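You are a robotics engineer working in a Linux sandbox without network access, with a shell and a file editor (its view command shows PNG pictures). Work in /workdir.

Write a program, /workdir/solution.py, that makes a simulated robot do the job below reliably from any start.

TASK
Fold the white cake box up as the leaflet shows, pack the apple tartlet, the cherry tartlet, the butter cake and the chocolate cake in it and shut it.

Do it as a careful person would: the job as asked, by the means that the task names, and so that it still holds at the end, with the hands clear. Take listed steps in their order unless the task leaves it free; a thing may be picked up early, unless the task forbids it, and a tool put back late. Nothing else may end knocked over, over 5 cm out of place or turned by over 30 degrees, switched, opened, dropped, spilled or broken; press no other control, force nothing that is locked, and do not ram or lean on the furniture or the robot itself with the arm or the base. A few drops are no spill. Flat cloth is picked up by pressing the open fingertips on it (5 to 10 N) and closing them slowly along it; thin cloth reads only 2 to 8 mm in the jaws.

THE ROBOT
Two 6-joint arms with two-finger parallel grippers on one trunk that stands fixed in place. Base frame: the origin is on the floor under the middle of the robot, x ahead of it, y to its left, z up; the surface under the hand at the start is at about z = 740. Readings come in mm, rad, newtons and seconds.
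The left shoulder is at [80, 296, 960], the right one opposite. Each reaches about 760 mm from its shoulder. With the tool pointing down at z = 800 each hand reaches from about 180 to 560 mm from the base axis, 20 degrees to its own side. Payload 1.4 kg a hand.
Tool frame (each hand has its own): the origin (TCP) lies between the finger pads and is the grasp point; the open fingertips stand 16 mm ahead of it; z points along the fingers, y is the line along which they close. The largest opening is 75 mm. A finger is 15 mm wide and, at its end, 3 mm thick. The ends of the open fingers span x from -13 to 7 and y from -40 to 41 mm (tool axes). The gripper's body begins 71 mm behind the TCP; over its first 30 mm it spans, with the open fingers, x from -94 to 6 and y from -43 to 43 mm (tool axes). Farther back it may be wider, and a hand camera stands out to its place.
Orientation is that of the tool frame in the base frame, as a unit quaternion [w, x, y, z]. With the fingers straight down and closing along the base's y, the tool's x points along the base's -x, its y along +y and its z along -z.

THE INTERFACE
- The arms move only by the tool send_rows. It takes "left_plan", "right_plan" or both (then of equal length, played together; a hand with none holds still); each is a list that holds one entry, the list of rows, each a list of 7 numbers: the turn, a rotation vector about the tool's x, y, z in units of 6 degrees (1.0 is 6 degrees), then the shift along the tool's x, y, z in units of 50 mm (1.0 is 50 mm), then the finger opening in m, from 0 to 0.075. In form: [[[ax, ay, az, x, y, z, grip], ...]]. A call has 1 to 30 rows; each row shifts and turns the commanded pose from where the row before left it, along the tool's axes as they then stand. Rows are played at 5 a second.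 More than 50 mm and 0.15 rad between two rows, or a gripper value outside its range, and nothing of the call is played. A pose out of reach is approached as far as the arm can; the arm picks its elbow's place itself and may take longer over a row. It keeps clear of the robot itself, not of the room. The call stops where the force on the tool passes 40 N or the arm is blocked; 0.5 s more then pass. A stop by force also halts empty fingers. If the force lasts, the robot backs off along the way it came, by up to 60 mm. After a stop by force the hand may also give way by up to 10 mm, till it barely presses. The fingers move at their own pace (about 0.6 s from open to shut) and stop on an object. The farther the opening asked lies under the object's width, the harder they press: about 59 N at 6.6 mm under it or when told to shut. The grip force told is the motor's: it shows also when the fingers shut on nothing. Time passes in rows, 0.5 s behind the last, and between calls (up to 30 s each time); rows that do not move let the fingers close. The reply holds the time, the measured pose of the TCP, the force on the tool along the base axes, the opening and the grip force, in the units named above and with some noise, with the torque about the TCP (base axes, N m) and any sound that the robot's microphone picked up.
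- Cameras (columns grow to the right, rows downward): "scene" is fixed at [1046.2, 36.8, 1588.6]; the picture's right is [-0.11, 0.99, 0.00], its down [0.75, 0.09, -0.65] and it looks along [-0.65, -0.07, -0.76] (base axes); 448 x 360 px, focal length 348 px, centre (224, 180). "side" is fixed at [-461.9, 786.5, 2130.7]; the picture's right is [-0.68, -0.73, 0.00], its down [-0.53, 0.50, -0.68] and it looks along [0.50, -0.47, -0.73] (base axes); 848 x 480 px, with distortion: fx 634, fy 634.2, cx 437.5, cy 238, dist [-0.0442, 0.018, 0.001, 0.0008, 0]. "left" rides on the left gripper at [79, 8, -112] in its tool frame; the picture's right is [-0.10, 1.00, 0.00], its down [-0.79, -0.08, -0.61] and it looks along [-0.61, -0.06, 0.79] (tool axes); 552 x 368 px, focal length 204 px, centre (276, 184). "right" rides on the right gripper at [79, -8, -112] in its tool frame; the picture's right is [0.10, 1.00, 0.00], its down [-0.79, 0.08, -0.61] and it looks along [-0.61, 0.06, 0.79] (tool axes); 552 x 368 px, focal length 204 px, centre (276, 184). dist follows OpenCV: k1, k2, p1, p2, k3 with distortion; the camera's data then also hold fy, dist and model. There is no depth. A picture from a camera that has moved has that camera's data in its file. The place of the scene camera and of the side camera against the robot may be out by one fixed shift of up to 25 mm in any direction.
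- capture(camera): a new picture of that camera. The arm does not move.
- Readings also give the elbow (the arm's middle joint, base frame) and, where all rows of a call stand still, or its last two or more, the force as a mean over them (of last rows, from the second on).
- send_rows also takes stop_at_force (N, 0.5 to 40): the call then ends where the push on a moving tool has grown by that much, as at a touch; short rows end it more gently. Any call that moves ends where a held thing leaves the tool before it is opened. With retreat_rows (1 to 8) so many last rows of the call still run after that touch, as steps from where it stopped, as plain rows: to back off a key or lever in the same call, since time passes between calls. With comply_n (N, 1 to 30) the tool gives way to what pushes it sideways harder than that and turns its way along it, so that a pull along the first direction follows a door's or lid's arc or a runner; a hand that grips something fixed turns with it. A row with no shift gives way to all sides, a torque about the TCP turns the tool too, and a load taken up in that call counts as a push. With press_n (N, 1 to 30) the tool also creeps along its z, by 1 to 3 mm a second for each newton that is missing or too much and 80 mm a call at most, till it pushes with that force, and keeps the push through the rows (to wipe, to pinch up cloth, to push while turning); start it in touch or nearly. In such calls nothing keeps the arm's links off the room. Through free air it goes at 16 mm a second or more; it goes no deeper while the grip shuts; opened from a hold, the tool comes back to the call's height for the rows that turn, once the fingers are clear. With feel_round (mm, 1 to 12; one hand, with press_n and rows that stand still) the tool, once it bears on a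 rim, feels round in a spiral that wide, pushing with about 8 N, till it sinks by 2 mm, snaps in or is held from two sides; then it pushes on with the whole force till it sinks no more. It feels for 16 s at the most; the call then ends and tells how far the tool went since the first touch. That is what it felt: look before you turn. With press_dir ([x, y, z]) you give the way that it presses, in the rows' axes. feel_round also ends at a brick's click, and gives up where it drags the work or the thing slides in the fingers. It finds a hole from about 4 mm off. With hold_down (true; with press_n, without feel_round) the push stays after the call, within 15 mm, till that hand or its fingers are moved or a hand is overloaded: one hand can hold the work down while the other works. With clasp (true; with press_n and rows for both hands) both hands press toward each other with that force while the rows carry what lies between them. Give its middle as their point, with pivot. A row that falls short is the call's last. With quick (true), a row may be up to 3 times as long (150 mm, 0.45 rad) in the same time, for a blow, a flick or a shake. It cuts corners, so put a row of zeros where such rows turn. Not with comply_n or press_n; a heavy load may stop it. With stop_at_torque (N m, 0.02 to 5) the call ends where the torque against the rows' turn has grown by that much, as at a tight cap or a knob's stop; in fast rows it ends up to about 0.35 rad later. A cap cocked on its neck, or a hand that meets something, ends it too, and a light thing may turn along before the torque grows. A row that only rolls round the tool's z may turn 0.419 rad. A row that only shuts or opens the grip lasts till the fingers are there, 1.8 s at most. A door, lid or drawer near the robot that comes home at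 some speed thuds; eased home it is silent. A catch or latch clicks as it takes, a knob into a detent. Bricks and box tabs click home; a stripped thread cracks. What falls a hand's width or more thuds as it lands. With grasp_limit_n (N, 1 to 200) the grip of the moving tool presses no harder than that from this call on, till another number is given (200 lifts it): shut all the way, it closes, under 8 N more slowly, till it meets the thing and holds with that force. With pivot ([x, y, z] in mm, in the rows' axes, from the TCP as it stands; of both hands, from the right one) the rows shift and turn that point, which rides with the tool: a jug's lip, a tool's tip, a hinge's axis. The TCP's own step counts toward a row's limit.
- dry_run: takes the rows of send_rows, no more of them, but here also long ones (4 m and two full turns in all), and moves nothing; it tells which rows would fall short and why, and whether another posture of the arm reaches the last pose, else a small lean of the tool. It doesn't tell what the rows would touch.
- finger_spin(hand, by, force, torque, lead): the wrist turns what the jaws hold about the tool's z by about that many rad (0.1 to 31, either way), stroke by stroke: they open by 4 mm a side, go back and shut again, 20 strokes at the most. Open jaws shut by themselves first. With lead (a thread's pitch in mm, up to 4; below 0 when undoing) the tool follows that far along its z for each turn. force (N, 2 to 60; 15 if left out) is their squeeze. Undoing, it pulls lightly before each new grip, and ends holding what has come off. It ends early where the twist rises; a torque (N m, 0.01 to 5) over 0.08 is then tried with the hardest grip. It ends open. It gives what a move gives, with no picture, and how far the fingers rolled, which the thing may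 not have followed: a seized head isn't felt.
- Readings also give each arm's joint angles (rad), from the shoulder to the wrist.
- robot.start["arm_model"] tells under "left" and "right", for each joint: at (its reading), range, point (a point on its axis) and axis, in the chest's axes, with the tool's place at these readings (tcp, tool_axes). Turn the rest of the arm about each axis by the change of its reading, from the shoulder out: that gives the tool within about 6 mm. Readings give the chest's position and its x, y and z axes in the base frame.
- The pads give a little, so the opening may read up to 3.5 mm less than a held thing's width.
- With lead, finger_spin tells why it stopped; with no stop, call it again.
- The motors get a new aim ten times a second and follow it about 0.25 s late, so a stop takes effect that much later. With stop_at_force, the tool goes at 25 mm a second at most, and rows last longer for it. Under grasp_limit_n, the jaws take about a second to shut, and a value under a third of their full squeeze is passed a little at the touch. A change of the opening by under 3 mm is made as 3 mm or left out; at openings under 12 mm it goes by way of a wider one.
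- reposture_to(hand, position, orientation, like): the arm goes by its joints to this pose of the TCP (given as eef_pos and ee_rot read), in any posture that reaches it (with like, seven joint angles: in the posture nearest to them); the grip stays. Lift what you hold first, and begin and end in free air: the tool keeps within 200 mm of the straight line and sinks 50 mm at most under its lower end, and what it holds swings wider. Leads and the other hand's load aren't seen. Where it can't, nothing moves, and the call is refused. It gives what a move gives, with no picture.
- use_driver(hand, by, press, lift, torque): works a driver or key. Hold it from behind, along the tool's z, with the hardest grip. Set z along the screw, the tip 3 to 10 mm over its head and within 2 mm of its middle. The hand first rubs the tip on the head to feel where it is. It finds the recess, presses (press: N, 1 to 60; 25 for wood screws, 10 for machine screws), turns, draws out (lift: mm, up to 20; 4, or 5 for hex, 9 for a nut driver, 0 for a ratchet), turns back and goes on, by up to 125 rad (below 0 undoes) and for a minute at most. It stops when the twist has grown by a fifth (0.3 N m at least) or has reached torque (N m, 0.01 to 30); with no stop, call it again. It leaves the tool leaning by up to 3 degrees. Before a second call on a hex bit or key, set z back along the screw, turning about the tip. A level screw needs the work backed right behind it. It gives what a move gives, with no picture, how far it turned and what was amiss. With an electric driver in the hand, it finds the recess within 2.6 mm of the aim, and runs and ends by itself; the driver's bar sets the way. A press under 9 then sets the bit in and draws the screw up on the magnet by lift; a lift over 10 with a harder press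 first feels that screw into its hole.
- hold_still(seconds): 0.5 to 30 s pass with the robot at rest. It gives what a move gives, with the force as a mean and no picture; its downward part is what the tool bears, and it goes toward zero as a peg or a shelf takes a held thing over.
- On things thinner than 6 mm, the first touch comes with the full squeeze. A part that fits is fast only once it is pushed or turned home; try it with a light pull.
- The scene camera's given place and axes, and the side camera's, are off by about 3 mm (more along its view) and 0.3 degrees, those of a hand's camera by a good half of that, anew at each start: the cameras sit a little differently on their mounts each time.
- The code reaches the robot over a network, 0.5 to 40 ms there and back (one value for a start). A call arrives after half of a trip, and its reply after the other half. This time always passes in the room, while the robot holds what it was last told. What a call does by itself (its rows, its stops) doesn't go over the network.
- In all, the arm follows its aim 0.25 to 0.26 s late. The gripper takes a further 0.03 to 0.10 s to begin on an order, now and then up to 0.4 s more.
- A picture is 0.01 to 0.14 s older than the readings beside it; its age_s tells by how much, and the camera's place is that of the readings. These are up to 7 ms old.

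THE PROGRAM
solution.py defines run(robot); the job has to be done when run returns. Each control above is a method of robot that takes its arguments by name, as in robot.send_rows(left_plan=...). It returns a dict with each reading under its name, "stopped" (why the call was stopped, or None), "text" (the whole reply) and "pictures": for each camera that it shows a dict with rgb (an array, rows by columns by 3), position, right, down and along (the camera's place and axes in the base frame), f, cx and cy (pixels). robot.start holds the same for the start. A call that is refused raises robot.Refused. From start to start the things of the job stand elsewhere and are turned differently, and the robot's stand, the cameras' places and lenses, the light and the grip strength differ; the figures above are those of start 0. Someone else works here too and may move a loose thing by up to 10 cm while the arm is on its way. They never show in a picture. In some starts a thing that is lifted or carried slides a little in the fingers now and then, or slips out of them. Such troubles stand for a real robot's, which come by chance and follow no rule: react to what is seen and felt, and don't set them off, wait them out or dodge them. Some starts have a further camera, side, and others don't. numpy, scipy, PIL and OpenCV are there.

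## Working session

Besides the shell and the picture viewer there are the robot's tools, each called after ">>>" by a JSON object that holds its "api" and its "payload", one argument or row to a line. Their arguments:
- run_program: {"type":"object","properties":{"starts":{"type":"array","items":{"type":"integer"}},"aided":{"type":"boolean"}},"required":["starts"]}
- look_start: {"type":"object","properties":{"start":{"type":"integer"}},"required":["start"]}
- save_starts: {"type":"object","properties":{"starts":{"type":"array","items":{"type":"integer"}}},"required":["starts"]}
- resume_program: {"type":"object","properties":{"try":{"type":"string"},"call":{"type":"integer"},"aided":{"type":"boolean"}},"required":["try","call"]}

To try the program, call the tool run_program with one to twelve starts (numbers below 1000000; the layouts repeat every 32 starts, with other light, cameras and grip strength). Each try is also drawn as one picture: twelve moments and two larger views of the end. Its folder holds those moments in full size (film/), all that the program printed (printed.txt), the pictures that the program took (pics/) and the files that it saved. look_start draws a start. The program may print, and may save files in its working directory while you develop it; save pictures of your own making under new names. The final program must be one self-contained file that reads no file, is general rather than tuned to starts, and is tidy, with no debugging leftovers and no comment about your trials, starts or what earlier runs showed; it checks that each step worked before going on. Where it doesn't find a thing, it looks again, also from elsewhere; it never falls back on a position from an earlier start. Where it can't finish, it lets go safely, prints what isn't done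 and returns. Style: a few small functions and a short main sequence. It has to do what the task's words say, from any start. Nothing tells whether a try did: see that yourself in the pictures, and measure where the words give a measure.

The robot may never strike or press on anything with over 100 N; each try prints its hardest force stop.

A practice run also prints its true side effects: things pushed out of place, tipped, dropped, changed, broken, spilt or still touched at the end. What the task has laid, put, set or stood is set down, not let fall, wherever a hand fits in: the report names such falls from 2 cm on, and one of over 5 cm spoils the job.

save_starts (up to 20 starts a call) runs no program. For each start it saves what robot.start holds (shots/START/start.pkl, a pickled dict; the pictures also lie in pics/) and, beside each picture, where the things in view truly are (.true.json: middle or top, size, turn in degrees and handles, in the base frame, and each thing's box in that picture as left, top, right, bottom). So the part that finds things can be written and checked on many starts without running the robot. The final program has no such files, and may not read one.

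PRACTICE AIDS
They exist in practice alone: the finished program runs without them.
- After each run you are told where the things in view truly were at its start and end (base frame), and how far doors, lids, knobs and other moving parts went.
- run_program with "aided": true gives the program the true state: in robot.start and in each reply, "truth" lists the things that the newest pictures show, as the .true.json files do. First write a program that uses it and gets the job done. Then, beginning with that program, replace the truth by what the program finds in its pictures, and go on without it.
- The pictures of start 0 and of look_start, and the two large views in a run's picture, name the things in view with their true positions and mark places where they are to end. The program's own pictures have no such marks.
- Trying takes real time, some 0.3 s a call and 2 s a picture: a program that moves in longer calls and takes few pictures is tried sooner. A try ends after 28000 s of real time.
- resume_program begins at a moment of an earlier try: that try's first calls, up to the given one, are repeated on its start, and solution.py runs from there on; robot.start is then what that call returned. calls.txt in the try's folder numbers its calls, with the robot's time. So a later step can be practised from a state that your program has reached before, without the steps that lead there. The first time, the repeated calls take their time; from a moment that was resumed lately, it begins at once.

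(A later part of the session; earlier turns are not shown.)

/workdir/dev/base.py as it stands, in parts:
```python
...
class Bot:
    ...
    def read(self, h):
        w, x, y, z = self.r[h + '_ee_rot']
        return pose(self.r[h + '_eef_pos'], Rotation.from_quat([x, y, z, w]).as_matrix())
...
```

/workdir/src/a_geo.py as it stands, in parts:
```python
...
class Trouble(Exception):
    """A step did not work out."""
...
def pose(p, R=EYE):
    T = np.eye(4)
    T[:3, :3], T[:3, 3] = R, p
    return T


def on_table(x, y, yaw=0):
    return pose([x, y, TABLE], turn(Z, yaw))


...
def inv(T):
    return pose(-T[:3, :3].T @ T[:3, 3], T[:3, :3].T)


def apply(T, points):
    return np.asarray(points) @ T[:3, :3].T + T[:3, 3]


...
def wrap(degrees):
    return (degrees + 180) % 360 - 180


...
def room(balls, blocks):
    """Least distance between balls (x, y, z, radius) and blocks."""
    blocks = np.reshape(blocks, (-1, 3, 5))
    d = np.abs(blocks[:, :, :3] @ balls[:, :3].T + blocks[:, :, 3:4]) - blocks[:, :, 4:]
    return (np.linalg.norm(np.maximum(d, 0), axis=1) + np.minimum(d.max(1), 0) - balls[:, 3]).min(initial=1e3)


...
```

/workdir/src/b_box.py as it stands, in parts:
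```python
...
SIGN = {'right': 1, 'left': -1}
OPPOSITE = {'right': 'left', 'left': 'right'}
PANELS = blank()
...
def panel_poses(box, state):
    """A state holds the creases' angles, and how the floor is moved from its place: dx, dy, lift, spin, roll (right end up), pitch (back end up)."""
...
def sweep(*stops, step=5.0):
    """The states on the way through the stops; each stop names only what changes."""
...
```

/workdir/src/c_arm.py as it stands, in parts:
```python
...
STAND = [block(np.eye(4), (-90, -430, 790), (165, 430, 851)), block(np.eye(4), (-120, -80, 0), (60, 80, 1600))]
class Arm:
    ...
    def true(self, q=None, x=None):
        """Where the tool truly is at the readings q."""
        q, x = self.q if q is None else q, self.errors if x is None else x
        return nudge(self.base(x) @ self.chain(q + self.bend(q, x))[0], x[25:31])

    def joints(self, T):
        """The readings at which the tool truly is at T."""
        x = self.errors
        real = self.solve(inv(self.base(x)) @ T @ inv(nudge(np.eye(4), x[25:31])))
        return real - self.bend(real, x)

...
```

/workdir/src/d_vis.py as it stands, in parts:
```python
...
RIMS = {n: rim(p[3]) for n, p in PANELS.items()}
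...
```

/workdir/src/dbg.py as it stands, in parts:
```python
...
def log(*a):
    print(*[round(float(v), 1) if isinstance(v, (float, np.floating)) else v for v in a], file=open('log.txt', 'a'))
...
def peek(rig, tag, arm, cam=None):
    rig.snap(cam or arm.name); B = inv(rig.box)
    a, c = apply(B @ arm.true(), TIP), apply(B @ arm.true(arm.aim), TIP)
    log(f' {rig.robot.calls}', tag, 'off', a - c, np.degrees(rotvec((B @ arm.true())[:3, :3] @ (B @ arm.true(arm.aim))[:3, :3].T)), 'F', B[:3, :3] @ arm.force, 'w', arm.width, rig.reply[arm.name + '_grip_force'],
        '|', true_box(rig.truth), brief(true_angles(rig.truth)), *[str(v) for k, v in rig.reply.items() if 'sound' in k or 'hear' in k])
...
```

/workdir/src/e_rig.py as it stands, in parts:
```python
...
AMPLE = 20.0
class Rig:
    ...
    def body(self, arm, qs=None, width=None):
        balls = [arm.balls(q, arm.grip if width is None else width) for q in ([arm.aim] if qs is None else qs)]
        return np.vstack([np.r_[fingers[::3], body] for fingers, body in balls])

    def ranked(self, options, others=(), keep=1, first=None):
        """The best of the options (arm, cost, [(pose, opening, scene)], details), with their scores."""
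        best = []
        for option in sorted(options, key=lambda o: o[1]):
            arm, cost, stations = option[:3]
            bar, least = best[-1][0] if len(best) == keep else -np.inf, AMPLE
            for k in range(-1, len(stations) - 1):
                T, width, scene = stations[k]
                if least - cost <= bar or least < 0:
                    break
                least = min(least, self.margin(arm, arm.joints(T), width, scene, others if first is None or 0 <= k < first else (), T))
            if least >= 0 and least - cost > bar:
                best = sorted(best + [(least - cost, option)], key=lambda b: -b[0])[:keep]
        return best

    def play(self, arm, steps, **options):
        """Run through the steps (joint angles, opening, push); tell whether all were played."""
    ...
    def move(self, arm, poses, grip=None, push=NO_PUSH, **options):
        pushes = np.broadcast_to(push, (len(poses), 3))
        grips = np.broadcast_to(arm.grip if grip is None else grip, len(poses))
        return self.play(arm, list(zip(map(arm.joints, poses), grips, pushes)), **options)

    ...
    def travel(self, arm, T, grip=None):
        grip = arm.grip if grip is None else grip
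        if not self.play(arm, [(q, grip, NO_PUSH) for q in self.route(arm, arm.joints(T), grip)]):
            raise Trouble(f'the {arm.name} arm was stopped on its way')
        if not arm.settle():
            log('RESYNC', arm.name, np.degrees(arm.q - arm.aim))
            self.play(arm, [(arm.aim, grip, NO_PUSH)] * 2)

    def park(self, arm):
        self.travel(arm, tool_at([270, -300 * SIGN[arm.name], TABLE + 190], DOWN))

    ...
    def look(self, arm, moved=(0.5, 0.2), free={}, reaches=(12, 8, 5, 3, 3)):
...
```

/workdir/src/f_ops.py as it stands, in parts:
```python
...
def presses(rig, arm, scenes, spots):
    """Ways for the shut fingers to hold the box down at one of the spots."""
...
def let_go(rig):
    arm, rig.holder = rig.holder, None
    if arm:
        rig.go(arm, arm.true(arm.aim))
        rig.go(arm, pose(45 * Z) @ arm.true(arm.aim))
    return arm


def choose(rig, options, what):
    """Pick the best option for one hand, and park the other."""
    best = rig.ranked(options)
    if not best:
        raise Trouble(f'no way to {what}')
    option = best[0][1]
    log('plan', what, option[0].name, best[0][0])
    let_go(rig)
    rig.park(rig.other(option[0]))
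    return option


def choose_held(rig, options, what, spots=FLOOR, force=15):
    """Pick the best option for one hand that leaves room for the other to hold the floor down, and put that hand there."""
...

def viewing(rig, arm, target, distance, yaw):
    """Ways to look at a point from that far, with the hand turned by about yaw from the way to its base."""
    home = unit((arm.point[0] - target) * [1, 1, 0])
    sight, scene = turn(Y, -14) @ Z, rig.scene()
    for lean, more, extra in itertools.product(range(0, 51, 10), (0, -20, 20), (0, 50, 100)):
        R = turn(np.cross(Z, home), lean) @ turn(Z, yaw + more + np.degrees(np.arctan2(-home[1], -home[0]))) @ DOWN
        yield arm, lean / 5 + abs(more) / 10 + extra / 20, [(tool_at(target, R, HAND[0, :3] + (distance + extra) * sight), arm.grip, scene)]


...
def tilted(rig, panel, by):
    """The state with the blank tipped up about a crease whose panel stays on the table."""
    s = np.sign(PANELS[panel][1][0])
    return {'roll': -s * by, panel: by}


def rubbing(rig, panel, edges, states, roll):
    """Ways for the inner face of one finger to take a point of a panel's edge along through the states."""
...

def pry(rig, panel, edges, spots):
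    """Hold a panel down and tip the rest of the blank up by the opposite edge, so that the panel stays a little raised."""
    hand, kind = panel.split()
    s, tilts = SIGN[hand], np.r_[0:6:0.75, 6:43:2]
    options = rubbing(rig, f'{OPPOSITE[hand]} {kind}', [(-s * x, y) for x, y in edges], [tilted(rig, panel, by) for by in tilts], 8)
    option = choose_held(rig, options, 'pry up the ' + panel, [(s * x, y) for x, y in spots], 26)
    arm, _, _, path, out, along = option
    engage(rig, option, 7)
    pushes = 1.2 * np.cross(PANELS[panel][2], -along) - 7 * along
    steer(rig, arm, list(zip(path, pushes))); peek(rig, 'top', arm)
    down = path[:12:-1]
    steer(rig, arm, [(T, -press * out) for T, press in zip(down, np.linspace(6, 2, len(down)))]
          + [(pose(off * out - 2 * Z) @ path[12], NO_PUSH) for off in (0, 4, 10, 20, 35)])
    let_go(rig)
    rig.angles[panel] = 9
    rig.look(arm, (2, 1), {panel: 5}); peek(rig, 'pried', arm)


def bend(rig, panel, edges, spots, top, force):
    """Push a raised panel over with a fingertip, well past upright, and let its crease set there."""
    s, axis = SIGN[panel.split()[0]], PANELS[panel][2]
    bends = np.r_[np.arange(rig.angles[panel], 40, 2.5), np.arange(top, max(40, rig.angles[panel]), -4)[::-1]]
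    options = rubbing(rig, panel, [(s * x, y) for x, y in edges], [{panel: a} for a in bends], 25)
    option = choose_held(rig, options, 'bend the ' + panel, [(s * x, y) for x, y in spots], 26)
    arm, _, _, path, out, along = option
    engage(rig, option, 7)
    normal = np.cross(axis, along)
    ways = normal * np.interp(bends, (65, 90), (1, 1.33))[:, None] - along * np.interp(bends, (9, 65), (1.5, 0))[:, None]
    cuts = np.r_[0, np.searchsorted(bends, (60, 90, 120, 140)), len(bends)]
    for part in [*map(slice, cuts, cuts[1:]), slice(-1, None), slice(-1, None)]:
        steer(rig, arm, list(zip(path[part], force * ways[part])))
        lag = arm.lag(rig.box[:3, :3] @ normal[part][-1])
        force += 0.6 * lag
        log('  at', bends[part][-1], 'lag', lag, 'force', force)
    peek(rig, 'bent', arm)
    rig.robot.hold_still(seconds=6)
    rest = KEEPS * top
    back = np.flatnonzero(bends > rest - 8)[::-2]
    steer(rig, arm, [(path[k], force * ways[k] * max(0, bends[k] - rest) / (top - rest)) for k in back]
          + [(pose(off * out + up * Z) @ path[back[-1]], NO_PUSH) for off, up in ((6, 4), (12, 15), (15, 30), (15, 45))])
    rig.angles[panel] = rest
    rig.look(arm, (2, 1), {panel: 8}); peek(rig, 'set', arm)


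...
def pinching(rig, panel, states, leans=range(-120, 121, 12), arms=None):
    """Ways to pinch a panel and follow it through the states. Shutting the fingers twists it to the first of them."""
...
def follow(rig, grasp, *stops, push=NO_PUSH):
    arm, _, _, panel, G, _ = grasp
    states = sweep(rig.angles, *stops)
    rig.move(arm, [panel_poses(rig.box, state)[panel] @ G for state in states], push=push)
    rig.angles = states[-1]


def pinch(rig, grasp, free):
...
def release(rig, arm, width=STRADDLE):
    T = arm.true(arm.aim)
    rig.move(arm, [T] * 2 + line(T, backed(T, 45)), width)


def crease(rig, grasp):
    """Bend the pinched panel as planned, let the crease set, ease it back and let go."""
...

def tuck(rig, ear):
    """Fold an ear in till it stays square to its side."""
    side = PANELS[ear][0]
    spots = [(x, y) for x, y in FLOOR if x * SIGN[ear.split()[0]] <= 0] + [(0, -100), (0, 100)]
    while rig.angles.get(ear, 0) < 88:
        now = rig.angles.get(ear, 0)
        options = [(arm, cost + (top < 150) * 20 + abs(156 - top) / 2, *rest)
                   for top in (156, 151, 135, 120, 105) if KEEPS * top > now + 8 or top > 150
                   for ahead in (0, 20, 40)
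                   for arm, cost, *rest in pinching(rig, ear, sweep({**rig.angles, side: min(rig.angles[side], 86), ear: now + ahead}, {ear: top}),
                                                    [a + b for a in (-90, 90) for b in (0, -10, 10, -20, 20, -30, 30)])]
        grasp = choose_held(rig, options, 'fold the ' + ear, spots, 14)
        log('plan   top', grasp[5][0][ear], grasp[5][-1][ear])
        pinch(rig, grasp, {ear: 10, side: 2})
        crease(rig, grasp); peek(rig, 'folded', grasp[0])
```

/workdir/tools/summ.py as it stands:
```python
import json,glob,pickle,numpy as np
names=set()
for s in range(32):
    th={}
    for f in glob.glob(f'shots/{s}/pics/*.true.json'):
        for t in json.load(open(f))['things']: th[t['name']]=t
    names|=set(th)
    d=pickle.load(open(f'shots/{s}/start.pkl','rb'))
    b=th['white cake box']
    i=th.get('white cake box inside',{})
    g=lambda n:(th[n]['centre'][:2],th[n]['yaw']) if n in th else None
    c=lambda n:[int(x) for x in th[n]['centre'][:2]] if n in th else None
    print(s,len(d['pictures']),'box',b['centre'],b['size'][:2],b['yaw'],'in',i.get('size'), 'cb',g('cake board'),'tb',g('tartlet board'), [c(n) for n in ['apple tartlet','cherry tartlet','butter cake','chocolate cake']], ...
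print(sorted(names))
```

```bash
cd /workdir && cat src/d_vis.py src/dbg.py && cat tools/b2.sh tools/dry.py tools/L tools/m.py dev/g2.py dev/g3.py dev/g5.py
```

```text
def camera_pose(pic):
    return pose(pic['position'], square([pic['right'], pic['down'], pic['along']]).T)
def pixels(pic, d):
    z = np.maximum(d[..., 2], 5.0)
    x, y = d[..., 0] / z, d[..., 1] / z
    if 'dist' in pic:
        k1, k2, p1, p2, k3 = pic['dist']
        r = np.minimum(x * x + y * y, 3.0)
        g = 1 + k1 * r + k2 * r * r + k3 * r ** 3
        x, y = x * g + 2 * p1 * x * y + p2 * (r + 2 * x * x), y * g + p1 * (r + 2 * y * y) + 2 * p2 * x * y
    return np.stack([pic['f'] * x + pic['cx'] - 0.5, pic.get('fy', pic['f']) * y + pic['cy'] - 0.5], -1)
def rim(outline, step=4.0):
    pts, outs = [], []
    P = np.array(outline, float)
    for a, b in zip(P, np.roll(P, -1, 0)):
        n = int(np.linalg.norm(b - a) / step)
        for k in range(n):
            pts.append([*(a + (b - a) * (k + 0.5) / n), 0])
            outs.append([*((b - a) / np.linalg.norm(b - a)), 0])
    return np.array(pts), np.array(outs)
RIMS = {n: rim(p[3]) for n, p in PANELS.items()}
RIMS['floor'] = tuple(np.vstack(z) for z in zip(RIMS['floor'], *map(rim, SLOTS)))
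def sample(img, uv):
    uv = uv.astype(np.float32)
    return cv2.remap(img, uv[..., 0], uv[..., 1], cv2.INTER_LINEAR, borderMode=cv2.BORDER_REPLICATE)
def silhouette(pic, V, angles):
    """Mask of the box seen by a camera; V takes box coordinates to the camera's."""
    mask = np.zeros(pic['rgb'].shape[:2], np.uint8)
    for name, T in panel_poses(np.eye(4), angles).items():
        for z in (-1.5, 0, 1.5):
            rings = [PANELS[name][3]] + (SLOTS if name == 'floor' else [])
            polys = [np.clip(pixels(pic, apply(V @ T, [(x, y, z) for x, y in r])), -2e4, 2e4) for r in rings]
            cv2.fillPoly(mask, [np.int32(p * 8) for p in polys], 255, shift=3)
    return mask
def outline_points(pic, V, angles):
    """Points of the panels' rims that lie on the box's silhouette: panel, place in it, outward direction in the picture."""
    mask = silhouette(pic, V, angles)
    h, w = mask.shape
    found = []
    for name, T in panel_poses(np.eye(4), angles).items():
        P, along = RIMS[name]
        for z in (1.5, -1.5):
            Q = P + [0, 0, z]
            d = apply(V @ T, Q)
            uv = pixels(pic, d)
            t = pixels(pic, apply(V @ T, Q + along)) - uv
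            t /= np.linalg.norm(t, axis=1)[:, None] + 1e-9
            n = np.c_[t[:, 1], -t[:, 0]]
            n *= np.sign(np.sum(n * (uv - pixels(pic, apply(V @ T, Q - np.cross(along, [0, 0, 1]) - [0, 0, 0.0]))), 1))[:, None]
            other = pixels(pic, apply(V @ T, P - [0, 0, z]))
            ok = (d[:, 2] > 30) & np.all((uv > 4) & (uv < [w - 5, h - 5]), 1) & (np.sum(n * (uv - other), 1) >= 0)
            ok &= sample(mask, (uv + 2.2 * n)[None])[0] < 60
            if ok.any():
                found.append((name, Q[ok], n[ok], z))
    return found
def find_edges(img, uv, n, reach):
    """Offset along each normal of the best step from white card to blue table, and whether there is one."""
    t = np.arange(-reach - 3, reach + 3.01, 0.5)
    c = sample(img, uv[:, None] + n[:, None] * t[None, :, None])
    inner, outer = c[:, :-12], c[:, 12:]
    blue = lambda v: np.log((v[..., 2] + 8) / (v[..., 0] + 8))
    slope = c[:, 5:-7, 0] - c[:, 7:-5, 0]
    ok = (blue(outer) - blue(inner) > 0.15) & (inner[..., 0] > 1.15 * outer[..., 0]) & (outer[..., 2] > 0.25 * inner[..., 2]) & (inner[..., 2] > 0.75 * inner[..., 0]) & (inner[..., 0] > 60)
    score = np.where(ok, slope, 0) * (1 - 0.5 * (t[6:-6] / reach) ** 2)
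    k = np.clip(score.argmax(1), 1, score.shape[1] - 2)
    i = np.arange(len(k))
    a, b, d = slope[i, k - 1], slope[i, k], slope[i, k + 1]
    fine = np.clip(0.25 * (a - d) / np.minimum(a - 2 * b + d, -1e-3), -0.5, 0.5)
    return t[6 + k] + fine, score[i, k] > 6
def fit_outline(pic, C, cover, angles, free, reaches):
    """Lay the model's outline on the picture's. C is the camera's pose in box coordinates, cover its covariance, free the spread of hinges to be measured."""
    img = cv2.GaussianBlur(pic['rgb'].astype(np.float32), (0, 0), 0.7)
    prior = np.diag(np.r_[np.zeros(6), 1 / np.square(list(free.values()))])
    prior[:6, :6] = np.linalg.inv(cover)
    x = np.zeros(len(prior))
    state = lambda x: (inv(nudge(C, x)), {**angles, **{n: angles.get(n, 0) + a for n, a in zip(free, x[6:])}})
    for reach in reaches:
        pts = outline_points(pic, *state(x))
        if not pts: return None
        def where(x):
            V, a = state(x); Ts = panel_poses(np.eye(4), a)
            return np.vstack([pixels(pic, apply(V @ Ts[name], Q)) for name, Q, _, _ in pts])
        n = np.vstack([p[2] for p in pts]); uv = where(x)
        off, ok = find_edges(img, uv, n, reach)
        if ok.sum() < 20: return None
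        J = np.stack([np.sum((where(x + 0.05 * e) - uv) * n, 1) / 0.05 for e in np.eye(len(x))], 1)
        dx = np.zeros(len(x))
        for k in range(8):
            w = 0.5 * ok / (1 + ((off - J @ dx) / max(0.6, reach / (2 + k))) ** 2)
            H = (J.T * w) @ J + prior
            dx = np.linalg.solve(H, (J.T * w) @ off - prior @ x)
        x = x + dx
    r = off - J @ dx
    return dict(x=x, angles=state(x)[1], cover=np.linalg.inv(H), good=int(np.sum(ok & (np.abs(r) < 1.2))), seen=int(ok.sum()), all=len(ok), r=r, ok=ok, uv=where(x))


import pickle
np.set_printoptions(precision=1, suppress=True, linewidth=190)
def log(*a):
    print(*[round(float(v), 1) if isinstance(v, (float, np.floating)) else v for v in a], file=open('log.txt', 'a'))
NAMES = {'front wall': 'front', 'wall top': 'top', 'inner wall': 'inner', 'back wall': 'back', 'lid flap': 'flap', 'right lid wing': 'right wing', 'left lid wing': 'left wing'}
def true_angles(tr):
    return {NAMES.get(t['name'][15:], t['name'][15:]): t['now'] for t in tr or [] if 'now' in t}
def true_box(tr):
    for t in tr or []:
        if t['name'] == 'white cake box': return np.array([*t['centre'], t['yaw'], t['tilt']])
def brief(a):
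    return ' '.join(''.join(w[0] for w in k.split()) + ('' if ' ' in k else k[1:3]) + f'={v:.1f}' for k, v in a.items() if abs(v) > 0.6)
def record(rig, pic, C, S, free, fit):
    n = rig.robot.calls
    pickle.dump(dict(pic=pic, C=C, S=S, free=free, angles=dict(rig.angles), truth=rig.truth, place=rig.place.copy()), open(f'look{n:03d}.pkl', 'wb'))
    ta = true_angles(rig.truth)
    log(f'  look{n}', *((fit['good'], fit['seen'], fit['all'], fit['x'][:6], ' '.join(f"{k}:{fit['angles'][k]:.1f}/{ta.get(k)}" for k in free)) if fit else ['none']))
def peek(rig, tag, arm, cam=None):
    rig.snap(cam or arm.name); B = inv(rig.box)
    a, c = apply(B @ arm.true(), TIP), apply(B @ arm.true(arm.aim), TIP)
    log(f' {rig.robot.calls}', tag, 'off', a - c, np.degrees(rotvec((B @ arm.true())[:3, :3] @ (B @ arm.true(arm.aim))[:3, :3].T)), 'F', B[:3, :3] @ arm.force, 'w', arm.width, rig.reply[arm.name + '_grip_force'],
        '|', true_box(rig.truth), brief(true_angles(rig.truth)), *[str(v) for k, v in rig.reply.items() if 'sound' in k or 'hear' in k])
def save(rig, name):
    d = {k: v for k, v in rig.__dict__.items() if k not in ('robot', 'reply')}
    d['arms'] = [a.__dict__ for a in rig.arms]; d['holder'] = rig.holder and rig.holder.name
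    d['calls'] = rig.robot.calls
    pickle.dump(d, open(name + '.pkl', 'wb'))
    log('SAVED', name, 'at call', rig.robot.calls)
class Count:
    def __init__(self, robot, n=0):
        self.r, self.calls, self.start, self.Refused = robot, n, robot.start, robot.Refused
    def __getattr__(self, k):
        def f(**kw):
            self.calls += 1
            return getattr(self.r, k)(**kw)
        return f
def load(robot, f):
    d = pickle.load(open('/workdir/runs/' + f + '.pkl', 'rb'))
    rig = Rig.__new__(Rig)
    rig.__dict__.update(d)
    rig.robot = robot and Count(robot, d['calls'])
    rig.arms = []
    for a in d['arms']:
        arm = Arm.__new__(Arm); arm.__dict__.update(a); rig.arms.append(arm)
    rig.holder = {a.name: a for a in rig.arms}.get(d['holder'])
    rig.reply = robot and robot.start
    return rig
def true_things(rig, start):
    import json, glob
    th = {t['name']: t for f in glob.glob(f'/workdir/shots/{start % 32}/pics/*.true.json') for t in json.load(open(f))['things']}
    rig.place = np.array([*th['white cake box']['centre'][:2], th['white cake box']['yaw']])
    for pair in (('apple tartlet', 'cherry tartlet'), ('butter cake', 'chocolate cake')):
        a, b = (np.array(th[n]['centre'][:2]) for n in pair)
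        for n in pair: rig.things[n] = block(on_table(*th[n]['centre'][:2], np.degrees(np.arctan2(*(b - a)[::-1]))), (-26, -26, 0), (26, 26, 28))
        rig.things[pair[0] + ' board'] = block(on_table(*(a + b) / 2, np.degrees(np.arctan2(*(b - a)[::-1]))), (-85, -45, 0), (85, 45, 8))
def cheat(rig, cam='scene'):
    rig.snap(cam); a = true_angles(rig.truth); rig.angles.update(a); log('  cheat', true_box(rig.truth), brief(a))

def begin(robot):
    """A rig placed by the true positions of the layout that the start's truth matches."""
    import json, glob
    rig = Rig(Count(robot))
    tb = true_box(robot.start['truth'])
    def dist(n):
        for f in glob.glob(f'/workdir/shots/{n}/pics/*.true.json'):
            b = true_box(json.load(open(f))['things'])
            if b is not None: return np.abs(b - tb).sum()
    rig.layout = min(range(32), key=dist)
    true_things(rig, rig.layout)
    return rig
#!/bin/bash
cd /workdir; cat src/[a-h]_*.py src/dbg.py "$@" > solution.py; python3 -c "import solution"
"""Run solution.run without physics: python3 tools/dry.py [-v] layouts..."""
import sys, time, pickle, json, glob, os
os.environ['OMP_NUM_THREADS'] = os.environ['OPENBLAS_NUM_THREADS'] = '1'
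sys.path.insert(0, '/workdir')
import numpy as np, solution as S
from multiprocessing import Pool
class Fake:
    Refused = Exception
    def __init__(self, n):
        self.start = pickle.load(open(f'/workdir/shots/{n}/start.pkl', 'rb'))
        self.start['truth'] = [t for f in glob.glob(f'/workdir/shots/{n}/pics/*.true.json') for t in json.load(open(f))['things']]
        self.t = 0
    def hold_still(self, seconds): self.t += seconds; return {}
def play(self, arm, steps, **o):
    self.robot.r.t += 0.2 * len(steps) + 0.5
    for q, g, p in steps: arm.aim = arm.q = q; arm.grip = g; arm.width = max(g, 2.2)
    arm.read = arm.chain(arm.q)[0]
    return True
S.Rig.play = play
S.Rig.look = lambda *a, **k: True
S.peek = S.cheat = S.save = lambda *a, **k: None
if hasattr(S, 'dry_setup'): S.dry_setup(S)
V = '-v' in sys.argv
def one(n):
    out = []
    S.log = lambda *a: out.append(' '.join(str(round(float(v))) if isinstance(v, (float, np.floating)) else str(v) for v in a)) if str(a[0]).startswith('plan') else None
    r = Fake(n); t = time.time()
    try: S.run(r); end = 'ok'
    except S.Trouble as e: end = 'TROUBLE ' + str(e)
    return f'{n}: {end} sim {r.t:.0f}s cpu {time.time() - t:.0f}s' + (''.join('\n    ' + o for o in out) if V else '')
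ns = [int(a) for a in sys.argv[1:] if a != '-v'] or range(32)
with Pool(2) as p:
    for line in p.imap(one, ns): print(line, flush=True)
#!/bin/bash
# last run's log (or the one named)
d=${1:-$(ls /workdir/runs | tail -1)}; cut -c1-${2:-210} /workdir/runs/$d/log.txt; tail -3 /workdir/runs/$d/printed.txt 2>/dev/null
#!/usr/bin/env python3
# montage: m.py out cols scale files...   (file may be name:l,t,r,b  and/or end with @ to turn 180)
import sys
from PIL import Image, ImageDraw
out,cols,sc=sys.argv[1],int(sys.argv[2]),float(sys.argv[3])
ims=[]
for f in sys.argv[4:]:
    t=f.endswith('@'); f=f.rstrip('@')
    n,_,c=f.partition(':')
    m=Image.open(n).convert('RGB')
    if c: m=m.crop(tuple(map(int,c.split(','))))
    if t: m=m.rotate(180)
    m=m.resize((int(m.width*sc),int(m.height*sc)),Image.LANCZOS)
    ImageDraw.Draw(m).text((3,3),n.split('/')[-1][:-4],fill=(255,255,0))
    ims.append(m)
w=max(m.width for m in ims);h=max(m.height for m in ims)
W=Image.new('RGB',(w*cols,h*((len(ims)+cols-1)//cols)))
for i,m in enumerate(ims): W.paste(m,((i%cols)*w,(i//cols)*h))
W.save('view/'+out+'.png')
SIDE_EDGES = [(134, y) for y in (0, 30, -30, 55, -55)]
def run(robot):
    rig = begin(robot)
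    calibrate(rig); save(rig, 'cal')
    for side in ('left side', 'right side'):
        pry(rig, side, SIDE_EDGES, [(103, y) for y in (0, -35, 35)]); save(rig, 'pried' + side[0])
    for side in ('left side', 'right side'):
        bend(rig, side, SIDE_EDGES, [(x, y) for x in (-15, -40) for y in (0, -45, 45)], 158, 4.2); save(rig, 'bent' + side[0])
def run(robot):
    rig = load(robot, '024_start20/bentr')
    cheat(rig)
    for ear in ('right front ear', 'right back ear', 'left front ear', 'left back ear'):
        tuck(rig, ear); cheat(rig); save(rig, ear.replace(' ', '_'))
EARS = ('right front ear', 'right back ear', 'left front ear', 'left back ear')
def run(robot):
    rig = begin(robot)
    rig.angles = {'left side': 85, 'right side': 85, **{e: -12 for e in EARS}}
    for ear in EARS:
        tuck(rig, ear)
```

```bash
cd /workdir && ls; ls start0/pics; ls runs | tail -15; ls runs/024_start20 runs/024_start20/pics | head -80; python3 tools/summ.py
```

```text
dev
pics
runs
shots
solution.py
src
start0
tools
view
000_left.json
000_left.png
000_right.json
000_right.png
000_scene.json
000_scene.png
000_side.json
000_side.png
015_start20
016_start20
017_start20
018_start20
019_start20
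020_start20
021_start20
022_start20
023_start20
024_start10
024_start11
024_start17
024_start20
025_start20
026_start20
runs/024_start20:
bentl.pkl
bentr.pkl
cal.pkl
calls.txt
film
film.png
look003.pkl
look005.pkl
look007.pkl
look011.pkl
look013.pkl
look015.pkl
look018.pkl
look021.pkl
look029.pkl
look033.pkl
look036.pkl
look044.pkl
look048.pkl
look051.pkl
look064.pkl
look070.pkl
look073.pkl
look086.pkl
pics
priedl.pkl
priedr.pkl
printed.txt
solution.py

runs/024_start20/pics:
000_left.json
000_left.png
000_right.json
000_right.png
000_scene.json
000_scene.png
000_side.json
000_side.png
004_right.json
004_right.png
006_right.json
006_right.png
009_right.json
009_right.png
015_left.json
015_left.png
017_left.json
017_left.png
020_left.json
020_left.png
023_left.json
023_left.png
027_right.json
027_right.png
030_right.json
030_right.png
033_right.json
033_right.png
038_right.json
038_right.png
039_right.json
039_right.png
043_right.json
043_right.png
047_left.json
047_left.png
049_left.json
049_left.png
052_left.json
052_left.png
057_left.json
057_left.png
058_left.json
058_left.png
062_right.json
062_right.png
066_left.json
066_left.png
0 4 box [377.0, 157.0, 741.0] [173.0, 148.0] -110.0 in [146.0, 111.0] cb ([380.0, -149.0], -168.0) tb ([403.0, 375.0], 62.0) [[441, 354], [365, 395], [371, -107], [389, -191]] 960.0 [1.0, 0.0, 0.0]
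1 4 box [429.0, -17.0, 741.0] [173.0, 148.0] -68.0 in [146.0, 111.0] cb None tb ([357.0, 302.0], 4.0) [[360, 259], [354, 345], [531, -291], [531, -377]] 959.9 [1.0, 0.0, 0.0]
2 4 box [473.0, 197.0, 741.0] [173.0, 148.0] -70.0 in [146.0, 111.0] cb ([563.0, -205.0], 40.0) tb ([467.0, 478.0], -161.0) [[453, 519], [481, 438], [591, -238], [536, -172]] 960.1 [1.0, 0.0, 0.0]
3 4 box [408.0, -87.0, 741.0] [173.0, 148.0] -67.0 in [146.0, 111.0] cb None tb ([352.0, 255.0], 154.0) [[370, 294], [333, 216], [507, -286], [554, -359]] 959.9 [1.0, 0.0, 0.0]
4 4 box [468.0, 69.0, 741.0] [173.0, 148.0] 95.0 in [146.0, 111.0] cb ([318.0, -299.0], 154.0) tb None [[266, 327], [351, 339], [337, -260], [299, -338]] 959.9 [1.0, 0.0, 0.0]
5 4 box [402.0, 20.0, 741.0] [173.0, 148.0] -111.0 in [146.0, 111.0] cb ([365.0, -271.0], 98.0) tb ([467.0, 314.0], -11.0) [[459, 272], [475, 356], [408, -265], [323, -277]] 959.9 [1.0, 0.0, 0.0]
6 4 box [405.0, -21.0, 741.0] [173.0, 148.0] -102.0 in [146.0, 111.0] cb None tb None [[394, 322], [429, 401], [332, -402], [416, -385]] 960.1 [1.0, 0.0, 0.0]
7 4 box [457.0, -94.0, 741.0] [173.0, 148.0] -99.0 in [146.0, 111.0] cb ([410.0, -300.0], 106.0) tb ([376.0, 210.0], -53.0) [[342, 184], [410, 236], [451, -289], [368, -312]] 960.0 [1.0, 0.0, 0.0]
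8 4 box [335.0, -4.0, 741.0] [173.0, 148.0] -86.0 in [146.0, 111.0] cb None tb ([301.0, 349.0], 116.0) [[340, 368], [262, 331], [554, -258], [469, -272]] 959.9 [1.0, 0.0, 0.0]
9 4 box [408.0, -30.0, 741.0] [173.0, 148.0] -46.0 in [146.0, 111.0] cb ([362.0, -314.0], 118.0) tb ([283.0, 298.0], -10.0) [[275, 255], [290, 340], [400, -293], [324, -334]] 959.9 [1.0, 0.0, 0.0]
10 4 box [391.0, 61.0, 741.0] [173.0, 148.0] -112.0 in [146.0, 111.0] cb None tb ([359.0, 348.0], -79.0) [[317, 340], [401, 357], [327, -239], [385, -303]] 960.1 [1.0, 0.0, 0.0]
11 4 box [449.0, 70.0, 741.0] [173.0, 148.0] -97.0 in [146.0, 111.0] cb ([437.0, -242.0], 26.0) tb ([498.0, 300.0], -61.0) [[460, 279], [536, 320], [456, -280], [418, -203]] 960.0 [1.0, 0.0, 0.0]
12 4 box [447.0, -102.0, 741.0] [173.0, 148.0] -57.0 in [146.0, 111.0] cb ([375.0, -416.0], -96.0) tb ([403.0, 185.0], 64.0) [[442, 166], [365, 204], [332, -412], [418, -421]] 959.9 [1.0, 0.0, 0.0]
13 4 box [464.0, 5.0, 741.0] [173.0, 148.0] -60.0 in [146.0, 111.0] cb ([536.0, -260.0], -5.0) tb ([461.0, 367.0], 68.0) [[501, 350], [421, 383], [532, -303], [540, -217]] 959.9 [1.0, 0.0, 0.0]
14 4 box [416.0, 178.0, 741.0] [173.0, 148.0] -73.0 in [146.0, 111.0] cb ([426.0, -164.0], -15.0) tb ([366.0, 414.0], 62.0) [[404, 394], [328, 434], [415, -206], [437, -123]] 959.9 [1.0, 0.0, 0.0]
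15 4 box [325.0, 109.0, 741.0] [173.0, 148.0] -98.0 in [146.0, 111.0] cb ([355.0, -137.0], -91.0) tb ([409.0, 419.0], 160.0) [[424, 459], [394, 379], [312, -136], [398, -138]] 959.9 [1.0, 0.0, 0.0]
16 4 box [411.0, -59.0, 741.0] [173.0, 148.0] -57.0 in [146.0, 111.0] cb None tb ([350.0, 287.0], -151.0) [[329, 325], [371, 250], [403, -383], [317, -388]] 960.1 [1.0, 0.0, 0.0]
17 4 box [395.0, 28.0, 741.0] [173.0, 148.0] -55.0 in [146.0, 111.0] cb ([405.0, -295.0], 42.0) tb ([289.0, 308.0], 40.0) [[317, 274], [262, 341], [434, -327], [377, -262]] 960.2 [1.0, 0.0, 0.0]
18 4 box [338.0, 122.0, 741.0] [173.0, 148.0] -99.0 in [146.0, 111.0] cb ([362.0, -191.0], 165.0) tb ([327.0, 394.0], -167.0) [[317, 435], [337, 352], [373, -150], [351, -233]] 960.0 [1.0, 0.0, 0.0]
19 4 box [383.0, -23.0, 741.0] [173.0, 148.0] -105.0 in [146.0, 111.0] cb ([361.0, -321.0], 14.0) tb None [[405, 346], [461, 281], [371, -363], [350, -279]] 960.0 [1.0, 0.0, 0.0]
20 4 box [403.0, 38.0, 741.0] [173.0, 148.0] -104.0 in [146.0, 111.0] cb None tb ([359.0, 334.0], 1.0) [[360, 291], [359, 377], [294, -331], [380, -324]] 959.9 [1.0, 0.0, 0.0]
21 4 box [520.0, 147.0, 741.0] [173.0, 148.0] 79.0 in [146.0, 111.0] cb ([453.0, -298.0], -20.0) tb None [[630, 418], [547, 439], [438, -338], [468, -258]] 960.0 [1.0, 0.0, 0.0]
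22 4 box [386.0, 13.0, 741.0] [173.0, 148.0] 69.0 in [146.0, 111.0] cb ([326.0, -302.0], -149.0) tb None [[351, 392], [339, 307], [303, -265], [348, -339]] 960.0 [1.0, 0.0, 0.0]
23 4 box [490.0, 160.0, 741.0] [173.0, 148.0] -43.0 in [146.0, 111.0] cb ([476.0, -275.0], 122.0) tb ([459.0, 438.0], -39.0) [[432, 404], [486, 471], [512, -252], [439, -298]] 960.1 [1.0, 0.0, 0.0]
24 4 box [408.0, 129.0, 741.0] [173.0, 148.0] -92.0 in [146.0, 111.0] cb None tb ([409.0, 354.0], 114.0) [[448, 372], [369, 337], [425, -272], [349, -232]] 960.2 [1.0, 0.0, 0.0]
25 4 box [401.0, 128.0, 741.0] [173.0, 148.0] -123.0 in [146.0, 111.0] cb ([457.0, -189.0], 72.0) tb None [[551, 314], [535, 399], [498, -202], [416, -175]] 960.2 [1.0, 0.0, 0.0]
26 4 box [358.0, 48.0, 741.0] [173.0, 148.0] 161.0 in [146.0, 111.0] cb None tb ([368.0, 401.0], -156.0) [[350, 440], [386, 361], [530, -313], [446, -332]] 960.0 [1.0, 0.0, 0.0]
27 4 box [346.0, -85.0, 741.0] [173.0, 148.0] -90.0 in [146.0, 111.0] cb ([327.0, -308.0], -99.0) tb ([318.0, 194.0], 99.0) [[360, 201], [275, 187], [285, -301], [370, -314]] 959.9 [1.0, 0.0, 0.0]
28 4 box [449.0, 65.0, 741.0] [173.0, 148.0] -108.0 in [146.0, 111.0] cb None tb ([539.0, 430.0], -86.0) [[496, 427], [581, 434], [556, -252], [552, -338]] 960.1 [1.0, 0.0, 0.0]
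29 4 box [465.0, -44.0, 741.0] [173.0, 148.0] -114.0 in [146.0, 111.0] cb ([370.0, -390.0], -69.0) tb ([360.0, 190.0], 83.0) [[402, 185], [317, 195], [330, -405], [410, -374]] 960.0 [1.0, 0.0, 0.0]
30 4 box [414.0, 112.0, 741.0] [173.0, 148.0] -81.0 in [146.0, 111.0] cb ([448.0, -140.0], -28.0) tb ([412.0, 398.0], 135.0) [[442, 429], [382, 368], [428, -178], [468, -102]] 959.9 [1.0, 0.0, 0.0]
31 4 box [359.0, 65.0, 741.0] [173.0, 148.0] -88.0 in [146.0, 111.0] cb ([387.0, -228.0], -77.0) tb None [[528, 269], [446, 297], [345, -238], [429, -218]] 960.1 [1.0, 0.0, 0.0]
['apple tartlet', 'butter cake', 'cake board', 'cherry tartlet', 'chocolate cake', 'tartlet board', 'white cake box', 'white cake box back wall', 'white cake box front wall', 'white cake box inner wall', 'white cake box inside', 'white cake box left back ear', 'white cake box left front ear', 'white cake box left lid wing', 'white cake box left side', 'white cake box lid', 'white cake box lid flap', 'white cake box right back ear', 'white cake box right front ear', 'white cake box right lid wing', 'white cake box right side', 'white cake box wall top']
```

```bash
cd /workdir && ls runs/024_start20/film; ls runs/024_start20/pics | tail -12; python3 tools/m.py out 2 1.2 start0/pics/000_scene.png start0/pics/000_side.png:150,0,700,400 $(ls runs/024_start20/pics/*.png | tail -2)
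```

```text
00_0s.png
01_14s.png
02_28s.png
03_41s.png
04_54s.png
05_66s.png
06_90s.png
07_107s.png
08_121s.png
09_139s.png
10_158s.png
11_175s.png
089_left.json
089_left.png
093_right.json
093_right.png
095_right.json
095_right.png
104_right.json
104_right.png
108_right.json
108_right.png
109_right.json
109_right.png
```

View /workdir/view/out.png

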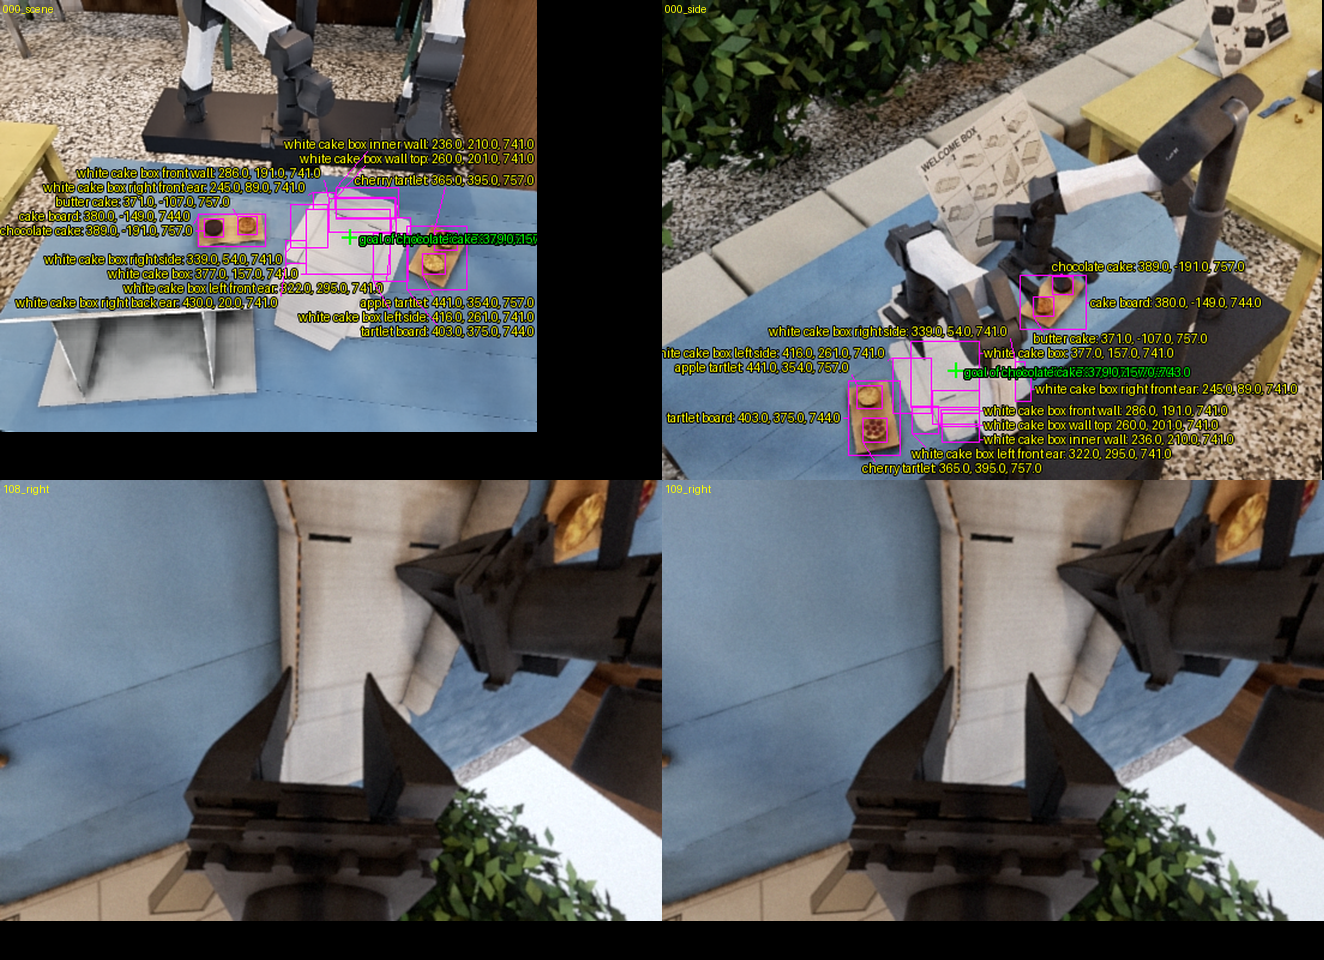

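```bash
cd /workdir && cp src/f_ops.py dev/f_ops_old2.py && python3 - <<'E'
import re
s=open('src/f_ops.py').read()
a=s.index('def choose(rig'); b=s.index('def viewing(')
s=s[:a]+'''def best_pair(rig, options, spots, least=0):
    """The best option for one hand that leaves room for the other to hold the box down, and that hold."""
    options, whole = list(options), lambda scene: (scene[0], scene[0])
    alone = rig.ranked(options, keep=12, least=least)
    if not spots or not alone:
        return alone and (alone[0][1], None)
    holder = rig.holder
    if holder and rig.spot in spots and not least:
        for score, option in rig.ranked([o for o in options if o[0] is not holder], rig.body(holder), least=8):
            above = pose(6 * Z) @ holder.true(holder.aim)
            if score > alone[0][0] - 8 and min(rig.margin(holder, holder.aim, 0, whole(s[2]), [], above) for s in option[2]) > 5:
                return option, 'same'
    best, top = None, -np.inf
    for score, option in alone:
        if score > top + 1:
            arm, cost, stations = option[:3]
            swept = rig.body(arm, [arm.joints(s[0]) for s in stations], stations[0][1])
            for other, hold in rig.ranked(presses(rig, rig.other(arm), [whole(s[2]) for s in stations[::2]], spots), swept, least=least):
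                if min(score, other - cost) > top:
                    best, top = (option, hold), min(score, other - cost)
    return best


def hold_down(rig, hold, force):
    holder, _, _, G, spot = hold
    rig.travel(holder, pose(45 * Z) @ rig.box @ G, 0)
    rig.look(holder)
    T = rig.box @ G
    down = [pose(up * Z) @ T for up in (35, 25, 16, 9, 4, 1)]
    for part in (1, 0.75, 0.55):
        if rig.move(holder, down + [T] * 7, push=np.outer([0] * 7 + [0.1, 0.25, 0.45, 0.65, 0.85, 1], -part * force * Z)):
            break
    rig.holder, rig.spot = holder, spot


def prepare(rig, what, ways, spots=(), force=15, wish=None):
    """Pick one of the ways to do a step, after moving the box if need be. The other hand holds it down at one of the spots, or is parked."""
    for attempt in range(3):
        pair = best_pair(rig, ways(), spots)
        if pair or not wish:
            break
        relocate(rig, wish, lambda: best_pair(rig, ways(), spots, 4 + 2 * attempt))
    if not pair:
        raise Trouble(f'no way to {what}')
    option, hold = pair
    log('plan', what, option[0].name, option[1], 'hold', hold if hold in (None, 'same') else hold[4])
    if hold != 'same':
        let_go(rig)
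        rig.park(option[0] if hold else rig.other(option[0]))
        if hold:
            hold_down(rig, hold, force)
    return option


def clearance(rig, state):
    """How far the blank is from the things round it."""
    points = np.vstack([apply(T, RIMS[name][0][::2]) for name, T in panel_poses(rig.box, state).items()])
    return room(np.c_[points, np.zeros(len(points))], [*STAND, *rig.things.values()])


def relocate(rig, wish, good):
    """Drag the box by a side to the free place nearest to the one wished for that is good for the next step."""
    start, least = rig.place, min(12, clearance(rig, rig.angles) - 1)
    steps = np.array(list(itertools.product(range(-3, 4), range(-7, 8), range(-3, 4))))
    for step in sorted(steps, key=lambda step: np.linalg.norm(step * (1, 0.6, 1))):
        goal = wish + step * (20, 25, 10)
        dx, dy = (inv(rig.box) @ on_table(*goal))[:2, 3]
        states = sweep(rig.angles, {'dx': dx, 'dy': dy, 'spin': wrap(goal[2] - start[2])})
        if clearance(rig, states[-1]) < 12 or any(clearance(rig, state) < least for state in states):
            continue
        rig.place = goal
        fine = good()
        rig.place = start
        ways = lambda: (way for hand in SIGN for way in pinching(rig, hand + ' side', states, range(-40, 41, 10)))
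        if fine and rig.ranked(ways()):
            log('plan move', start.round(), goal)
            grasp = prepare(rig, 'move the box', ways)
            pinch(rig, grasp, {grasp[3]: 3})
            dx, dy = (inv(rig.box) @ on_table(*goal))[:2, 3]
            follow(rig, grasp, {'dx': dx, 'dy': dy, 'spin': wrap(goal[2] - rig.place[2])})
            rig.place, rig.angles = goal, {name: a for name, a in rig.angles.items() if name in PANELS}
            release(rig, grasp[0])
            rig.look(grasp[0], (4, 2)); peek(rig, 'moved', grasp[0])
            return
    raise Trouble('no good place for the box')


'''+s[b:]
s=s.replace('''    options = rubbing(rig, f'{OPPOSITE[hand]} {kind}', [(-s * x, y) for x, y in edges], [tilted(rig, panel, by) for by in tilts], 8)
    option = choose_held(rig, options, 'pry up the ' + panel, [(s * x, y) for x, y in spots], 26)''','''    ways = lambda: rubbing(rig, f'{OPPOSITE[hand]} {kind}', [(-s * x, y) for x, y in edges], [tilted(rig, panel, by) for by in tilts], 8)
    option = prepare(rig, 'pry up the ' + panel, ways, [(s * x, y) for x, y in spots], 26, wish)''')
s=s.replace('''    options = rubbing(rig, panel, [(s * x, y) for x, y in edges], [{panel: a} for a in bends], 25)
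    option = choose_held(rig, options, 'bend the ' + panel, [(s * x, y) for x, y in spots], 26)''','''    ways = lambda: rubbing(rig, panel, [(s * x, y) for x, y in edges], [{panel: a} for a in bends], 25)
    option = prepare(rig, 'bend the ' + panel, ways, [(s * x, y) for x, y in spots], 26, wish)''')
s=s.replace('def pry(rig, panel, edges, spots):','def pry(rig, panel, edges, spots, wish=None):').replace('def bend(rig, panel, edges, spots, top, force):','def bend(rig, panel, edges, spots, top, force, wish=None):')
a=s.index('def tuck(')
s=s[:a]+'''def tuck(rig, ear):
    """Fold an ear in till it stays square to its side."""
    side, s = PANELS[ear][0], SIGN[ear.split()[0]]
    spots = [(-s * x, y) for x in (0, 60) for y in (-150, -100, -45, 0, 45, 100, 150, 200)]
    now = {**rig.angles, side: min(rig.angles[side], 86)}
    ways = lambda: ((arm, cost + (156 - top) / 2, *rest) for top in (156, 151) for ahead in (10, 30, 50)
                    for arm, cost, *rest in pinching(rig, ear, sweep({**now, ear: now.get(ear, 0) + ahead}, {ear: top}),
                                                     [a + b for a in (-90, 90) for b in (0, -10, 10, -20, 20, -30, 30)]))
    grasp = prepare(rig, 'fold the ' + ear, ways, spots, 14, (390, 0, -90))
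    log('plan   top', grasp[5][0][ear], grasp[5][-1][ear])
    pinch(rig, grasp, {ear: 10, side: 2})
    crease(rig, grasp); peek(rig, 'folded', grasp[0])
'''
open('src/f_ops.py','w').write(s)
s=open('src/e_rig.py').read()
a=s.index('    def ranked('); b=s.index('    def play(')
s=s[:a]+'''    def ranked(self, options, others=(), keep=1, least=0):
        """The best of the options (arm, cost, [(pose, opening, scene)], details) that have the least margin asked, with their scores."""
        best = []
        for option in sorted(options, key=lambda o: o[1]):
            arm, cost, stations = option[:3]
            bar, margin = best[-1][0] if len(best) == keep else -np.inf, AMPLE
            for T, width, scene in stations[-1:] + stations[:-1]:
                if margin - cost <= bar or margin < least:
                    break
                margin = min(margin, self.margin(arm, arm.joints(T), width, scene, others, T))
            if margin >= least and margin - cost > bar:
                best = sorted(best + [(margin - cost, option)], key=lambda b: -b[0])[:keep]
        return best

'''+s[b:]
open('src/e_rig.py','w').write(s)
E
tools/b2.sh dev/g5.py; time python3 tools/dry.py -v 20 17 0 2
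```

```text
20: ok sim 179s cpu 4s
    plan fold the right front ear right 6 hold (-60, 45)
    plan   top 18 151
    plan fold the right back ear right 1 hold (-60, -150)
    plan   top -2 156
    plan fold the left front ear left 6 hold (60, 150)
    plan   top 38 156
    plan move [ 403.   38. -104.] [390   0 -90]
    plan move the box right 0 hold None
    plan fold the left back ear left 4 hold (60, -100)
    plan   top -2 151
17: ok sim 186s cpu 11s
    plan move [395.  28. -55.] [390   0 -90]
    plan move the box right 0 hold None
    plan fold the right front ear right 6 hold (0, 100)
    plan   top 38 156
    plan fold the right back ear right 4 hold (-60, -100)
    plan   top -2 151
    plan fold the left front ear left 6 hold (0, 100)
    plan   top 38 156
    plan fold the left back ear left 4 hold (60, -100)
    plan   top -2 151
0: ok sim 199s cpu 7s
    plan fold the right front ear right 1 hold (-60, 100)
    plan   top -2 156
    plan fold the right back ear right 1 hold (-60, -150)
    plan   top -2 156
    plan move [ 377.  157. -110.] [390  50 -90]
    plan move the box right 0 hold None
    plan fold the left front ear left 6 hold (60, 100)
    plan   top 38 156
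    plan move [390  50 -90] [390  50 -80]
    plan move the box left 0 hold None
    plan fold the left back ear left 4 hold (60, -100)
    plan   top -2 151
2: ok sim 189s cpu 10s
    plan move [473. 197. -70.] [390  25 -90]
    plan move the box right 0 hold None
    plan fold the right front ear right 6 hold (0, 100)
    plan   top 38 156
    plan fold the right back ear right 4 hold (-60, -100)
    plan   top -2 151
    plan fold the left front ear left 6 hold (60, 100)
    plan   top 38 156
    plan fold the left back ear left 4 hold (60, -100)
    plan   top -2 151
real	0m20.650s
user	0m31.777s
sys	0m0.052s
```

```bash
cd /workdir && time python3 tools/dry.py 2>&1 | awk '{printf "%s | ", $0} END {print ""}'; tools/b2.sh dev/g3.py
```

```text
0: ok sim 199s cpu 7s | 1: ok sim 189s cpu 5s | 2: ok sim 189s cpu 9s | 3: ok sim 190s cpu 5s | 4: TROUBLE no good place for the box sim 0s cpu 6s | 5: ok sim 184s cpu 6s | 6: ok sim 178s cpu 5s | 7: ok sim 177s cpu 9s | 8: ok sim 165s cpu 6s | 9: ok sim 187s cpu 5s | 10: ok sim 189s cpu 5s | 11: ok sim 186s cpu 5s | 12: ok sim 188s cpu 5s | 13: ok sim 187s cpu 5s | 14: ok sim 190s cpu 8s | 15: ok sim 182s cpu 5s | 16: ok sim 188s cpu 5s | 17: ok sim 186s cpu 11s | 18: ok sim 183s cpu 5s | 19: ok sim 178s cpu 5s | 20: ok sim 179s cpu 5s | 21: ok sim 196s cpu 103s | 22: TROUBLE no good place for the box sim 0s cpu 2s | 23: ok sim 192s cpu 10s | 24: ok sim 187s cpu 5s | 25: ok sim 188s cpu 5s | 26: ok sim 157s cpu 5s | 27: ok sim 188s cpu 5s | 28: ok sim 169s cpu 5s | 29: ok sim 166s cpu 9s | 30: ok sim 187s cpu 6s | 31: ok sim 166s cpu 4s | 
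real	2m45.709s
user	4m42.614s
sys	0m0.084s
```

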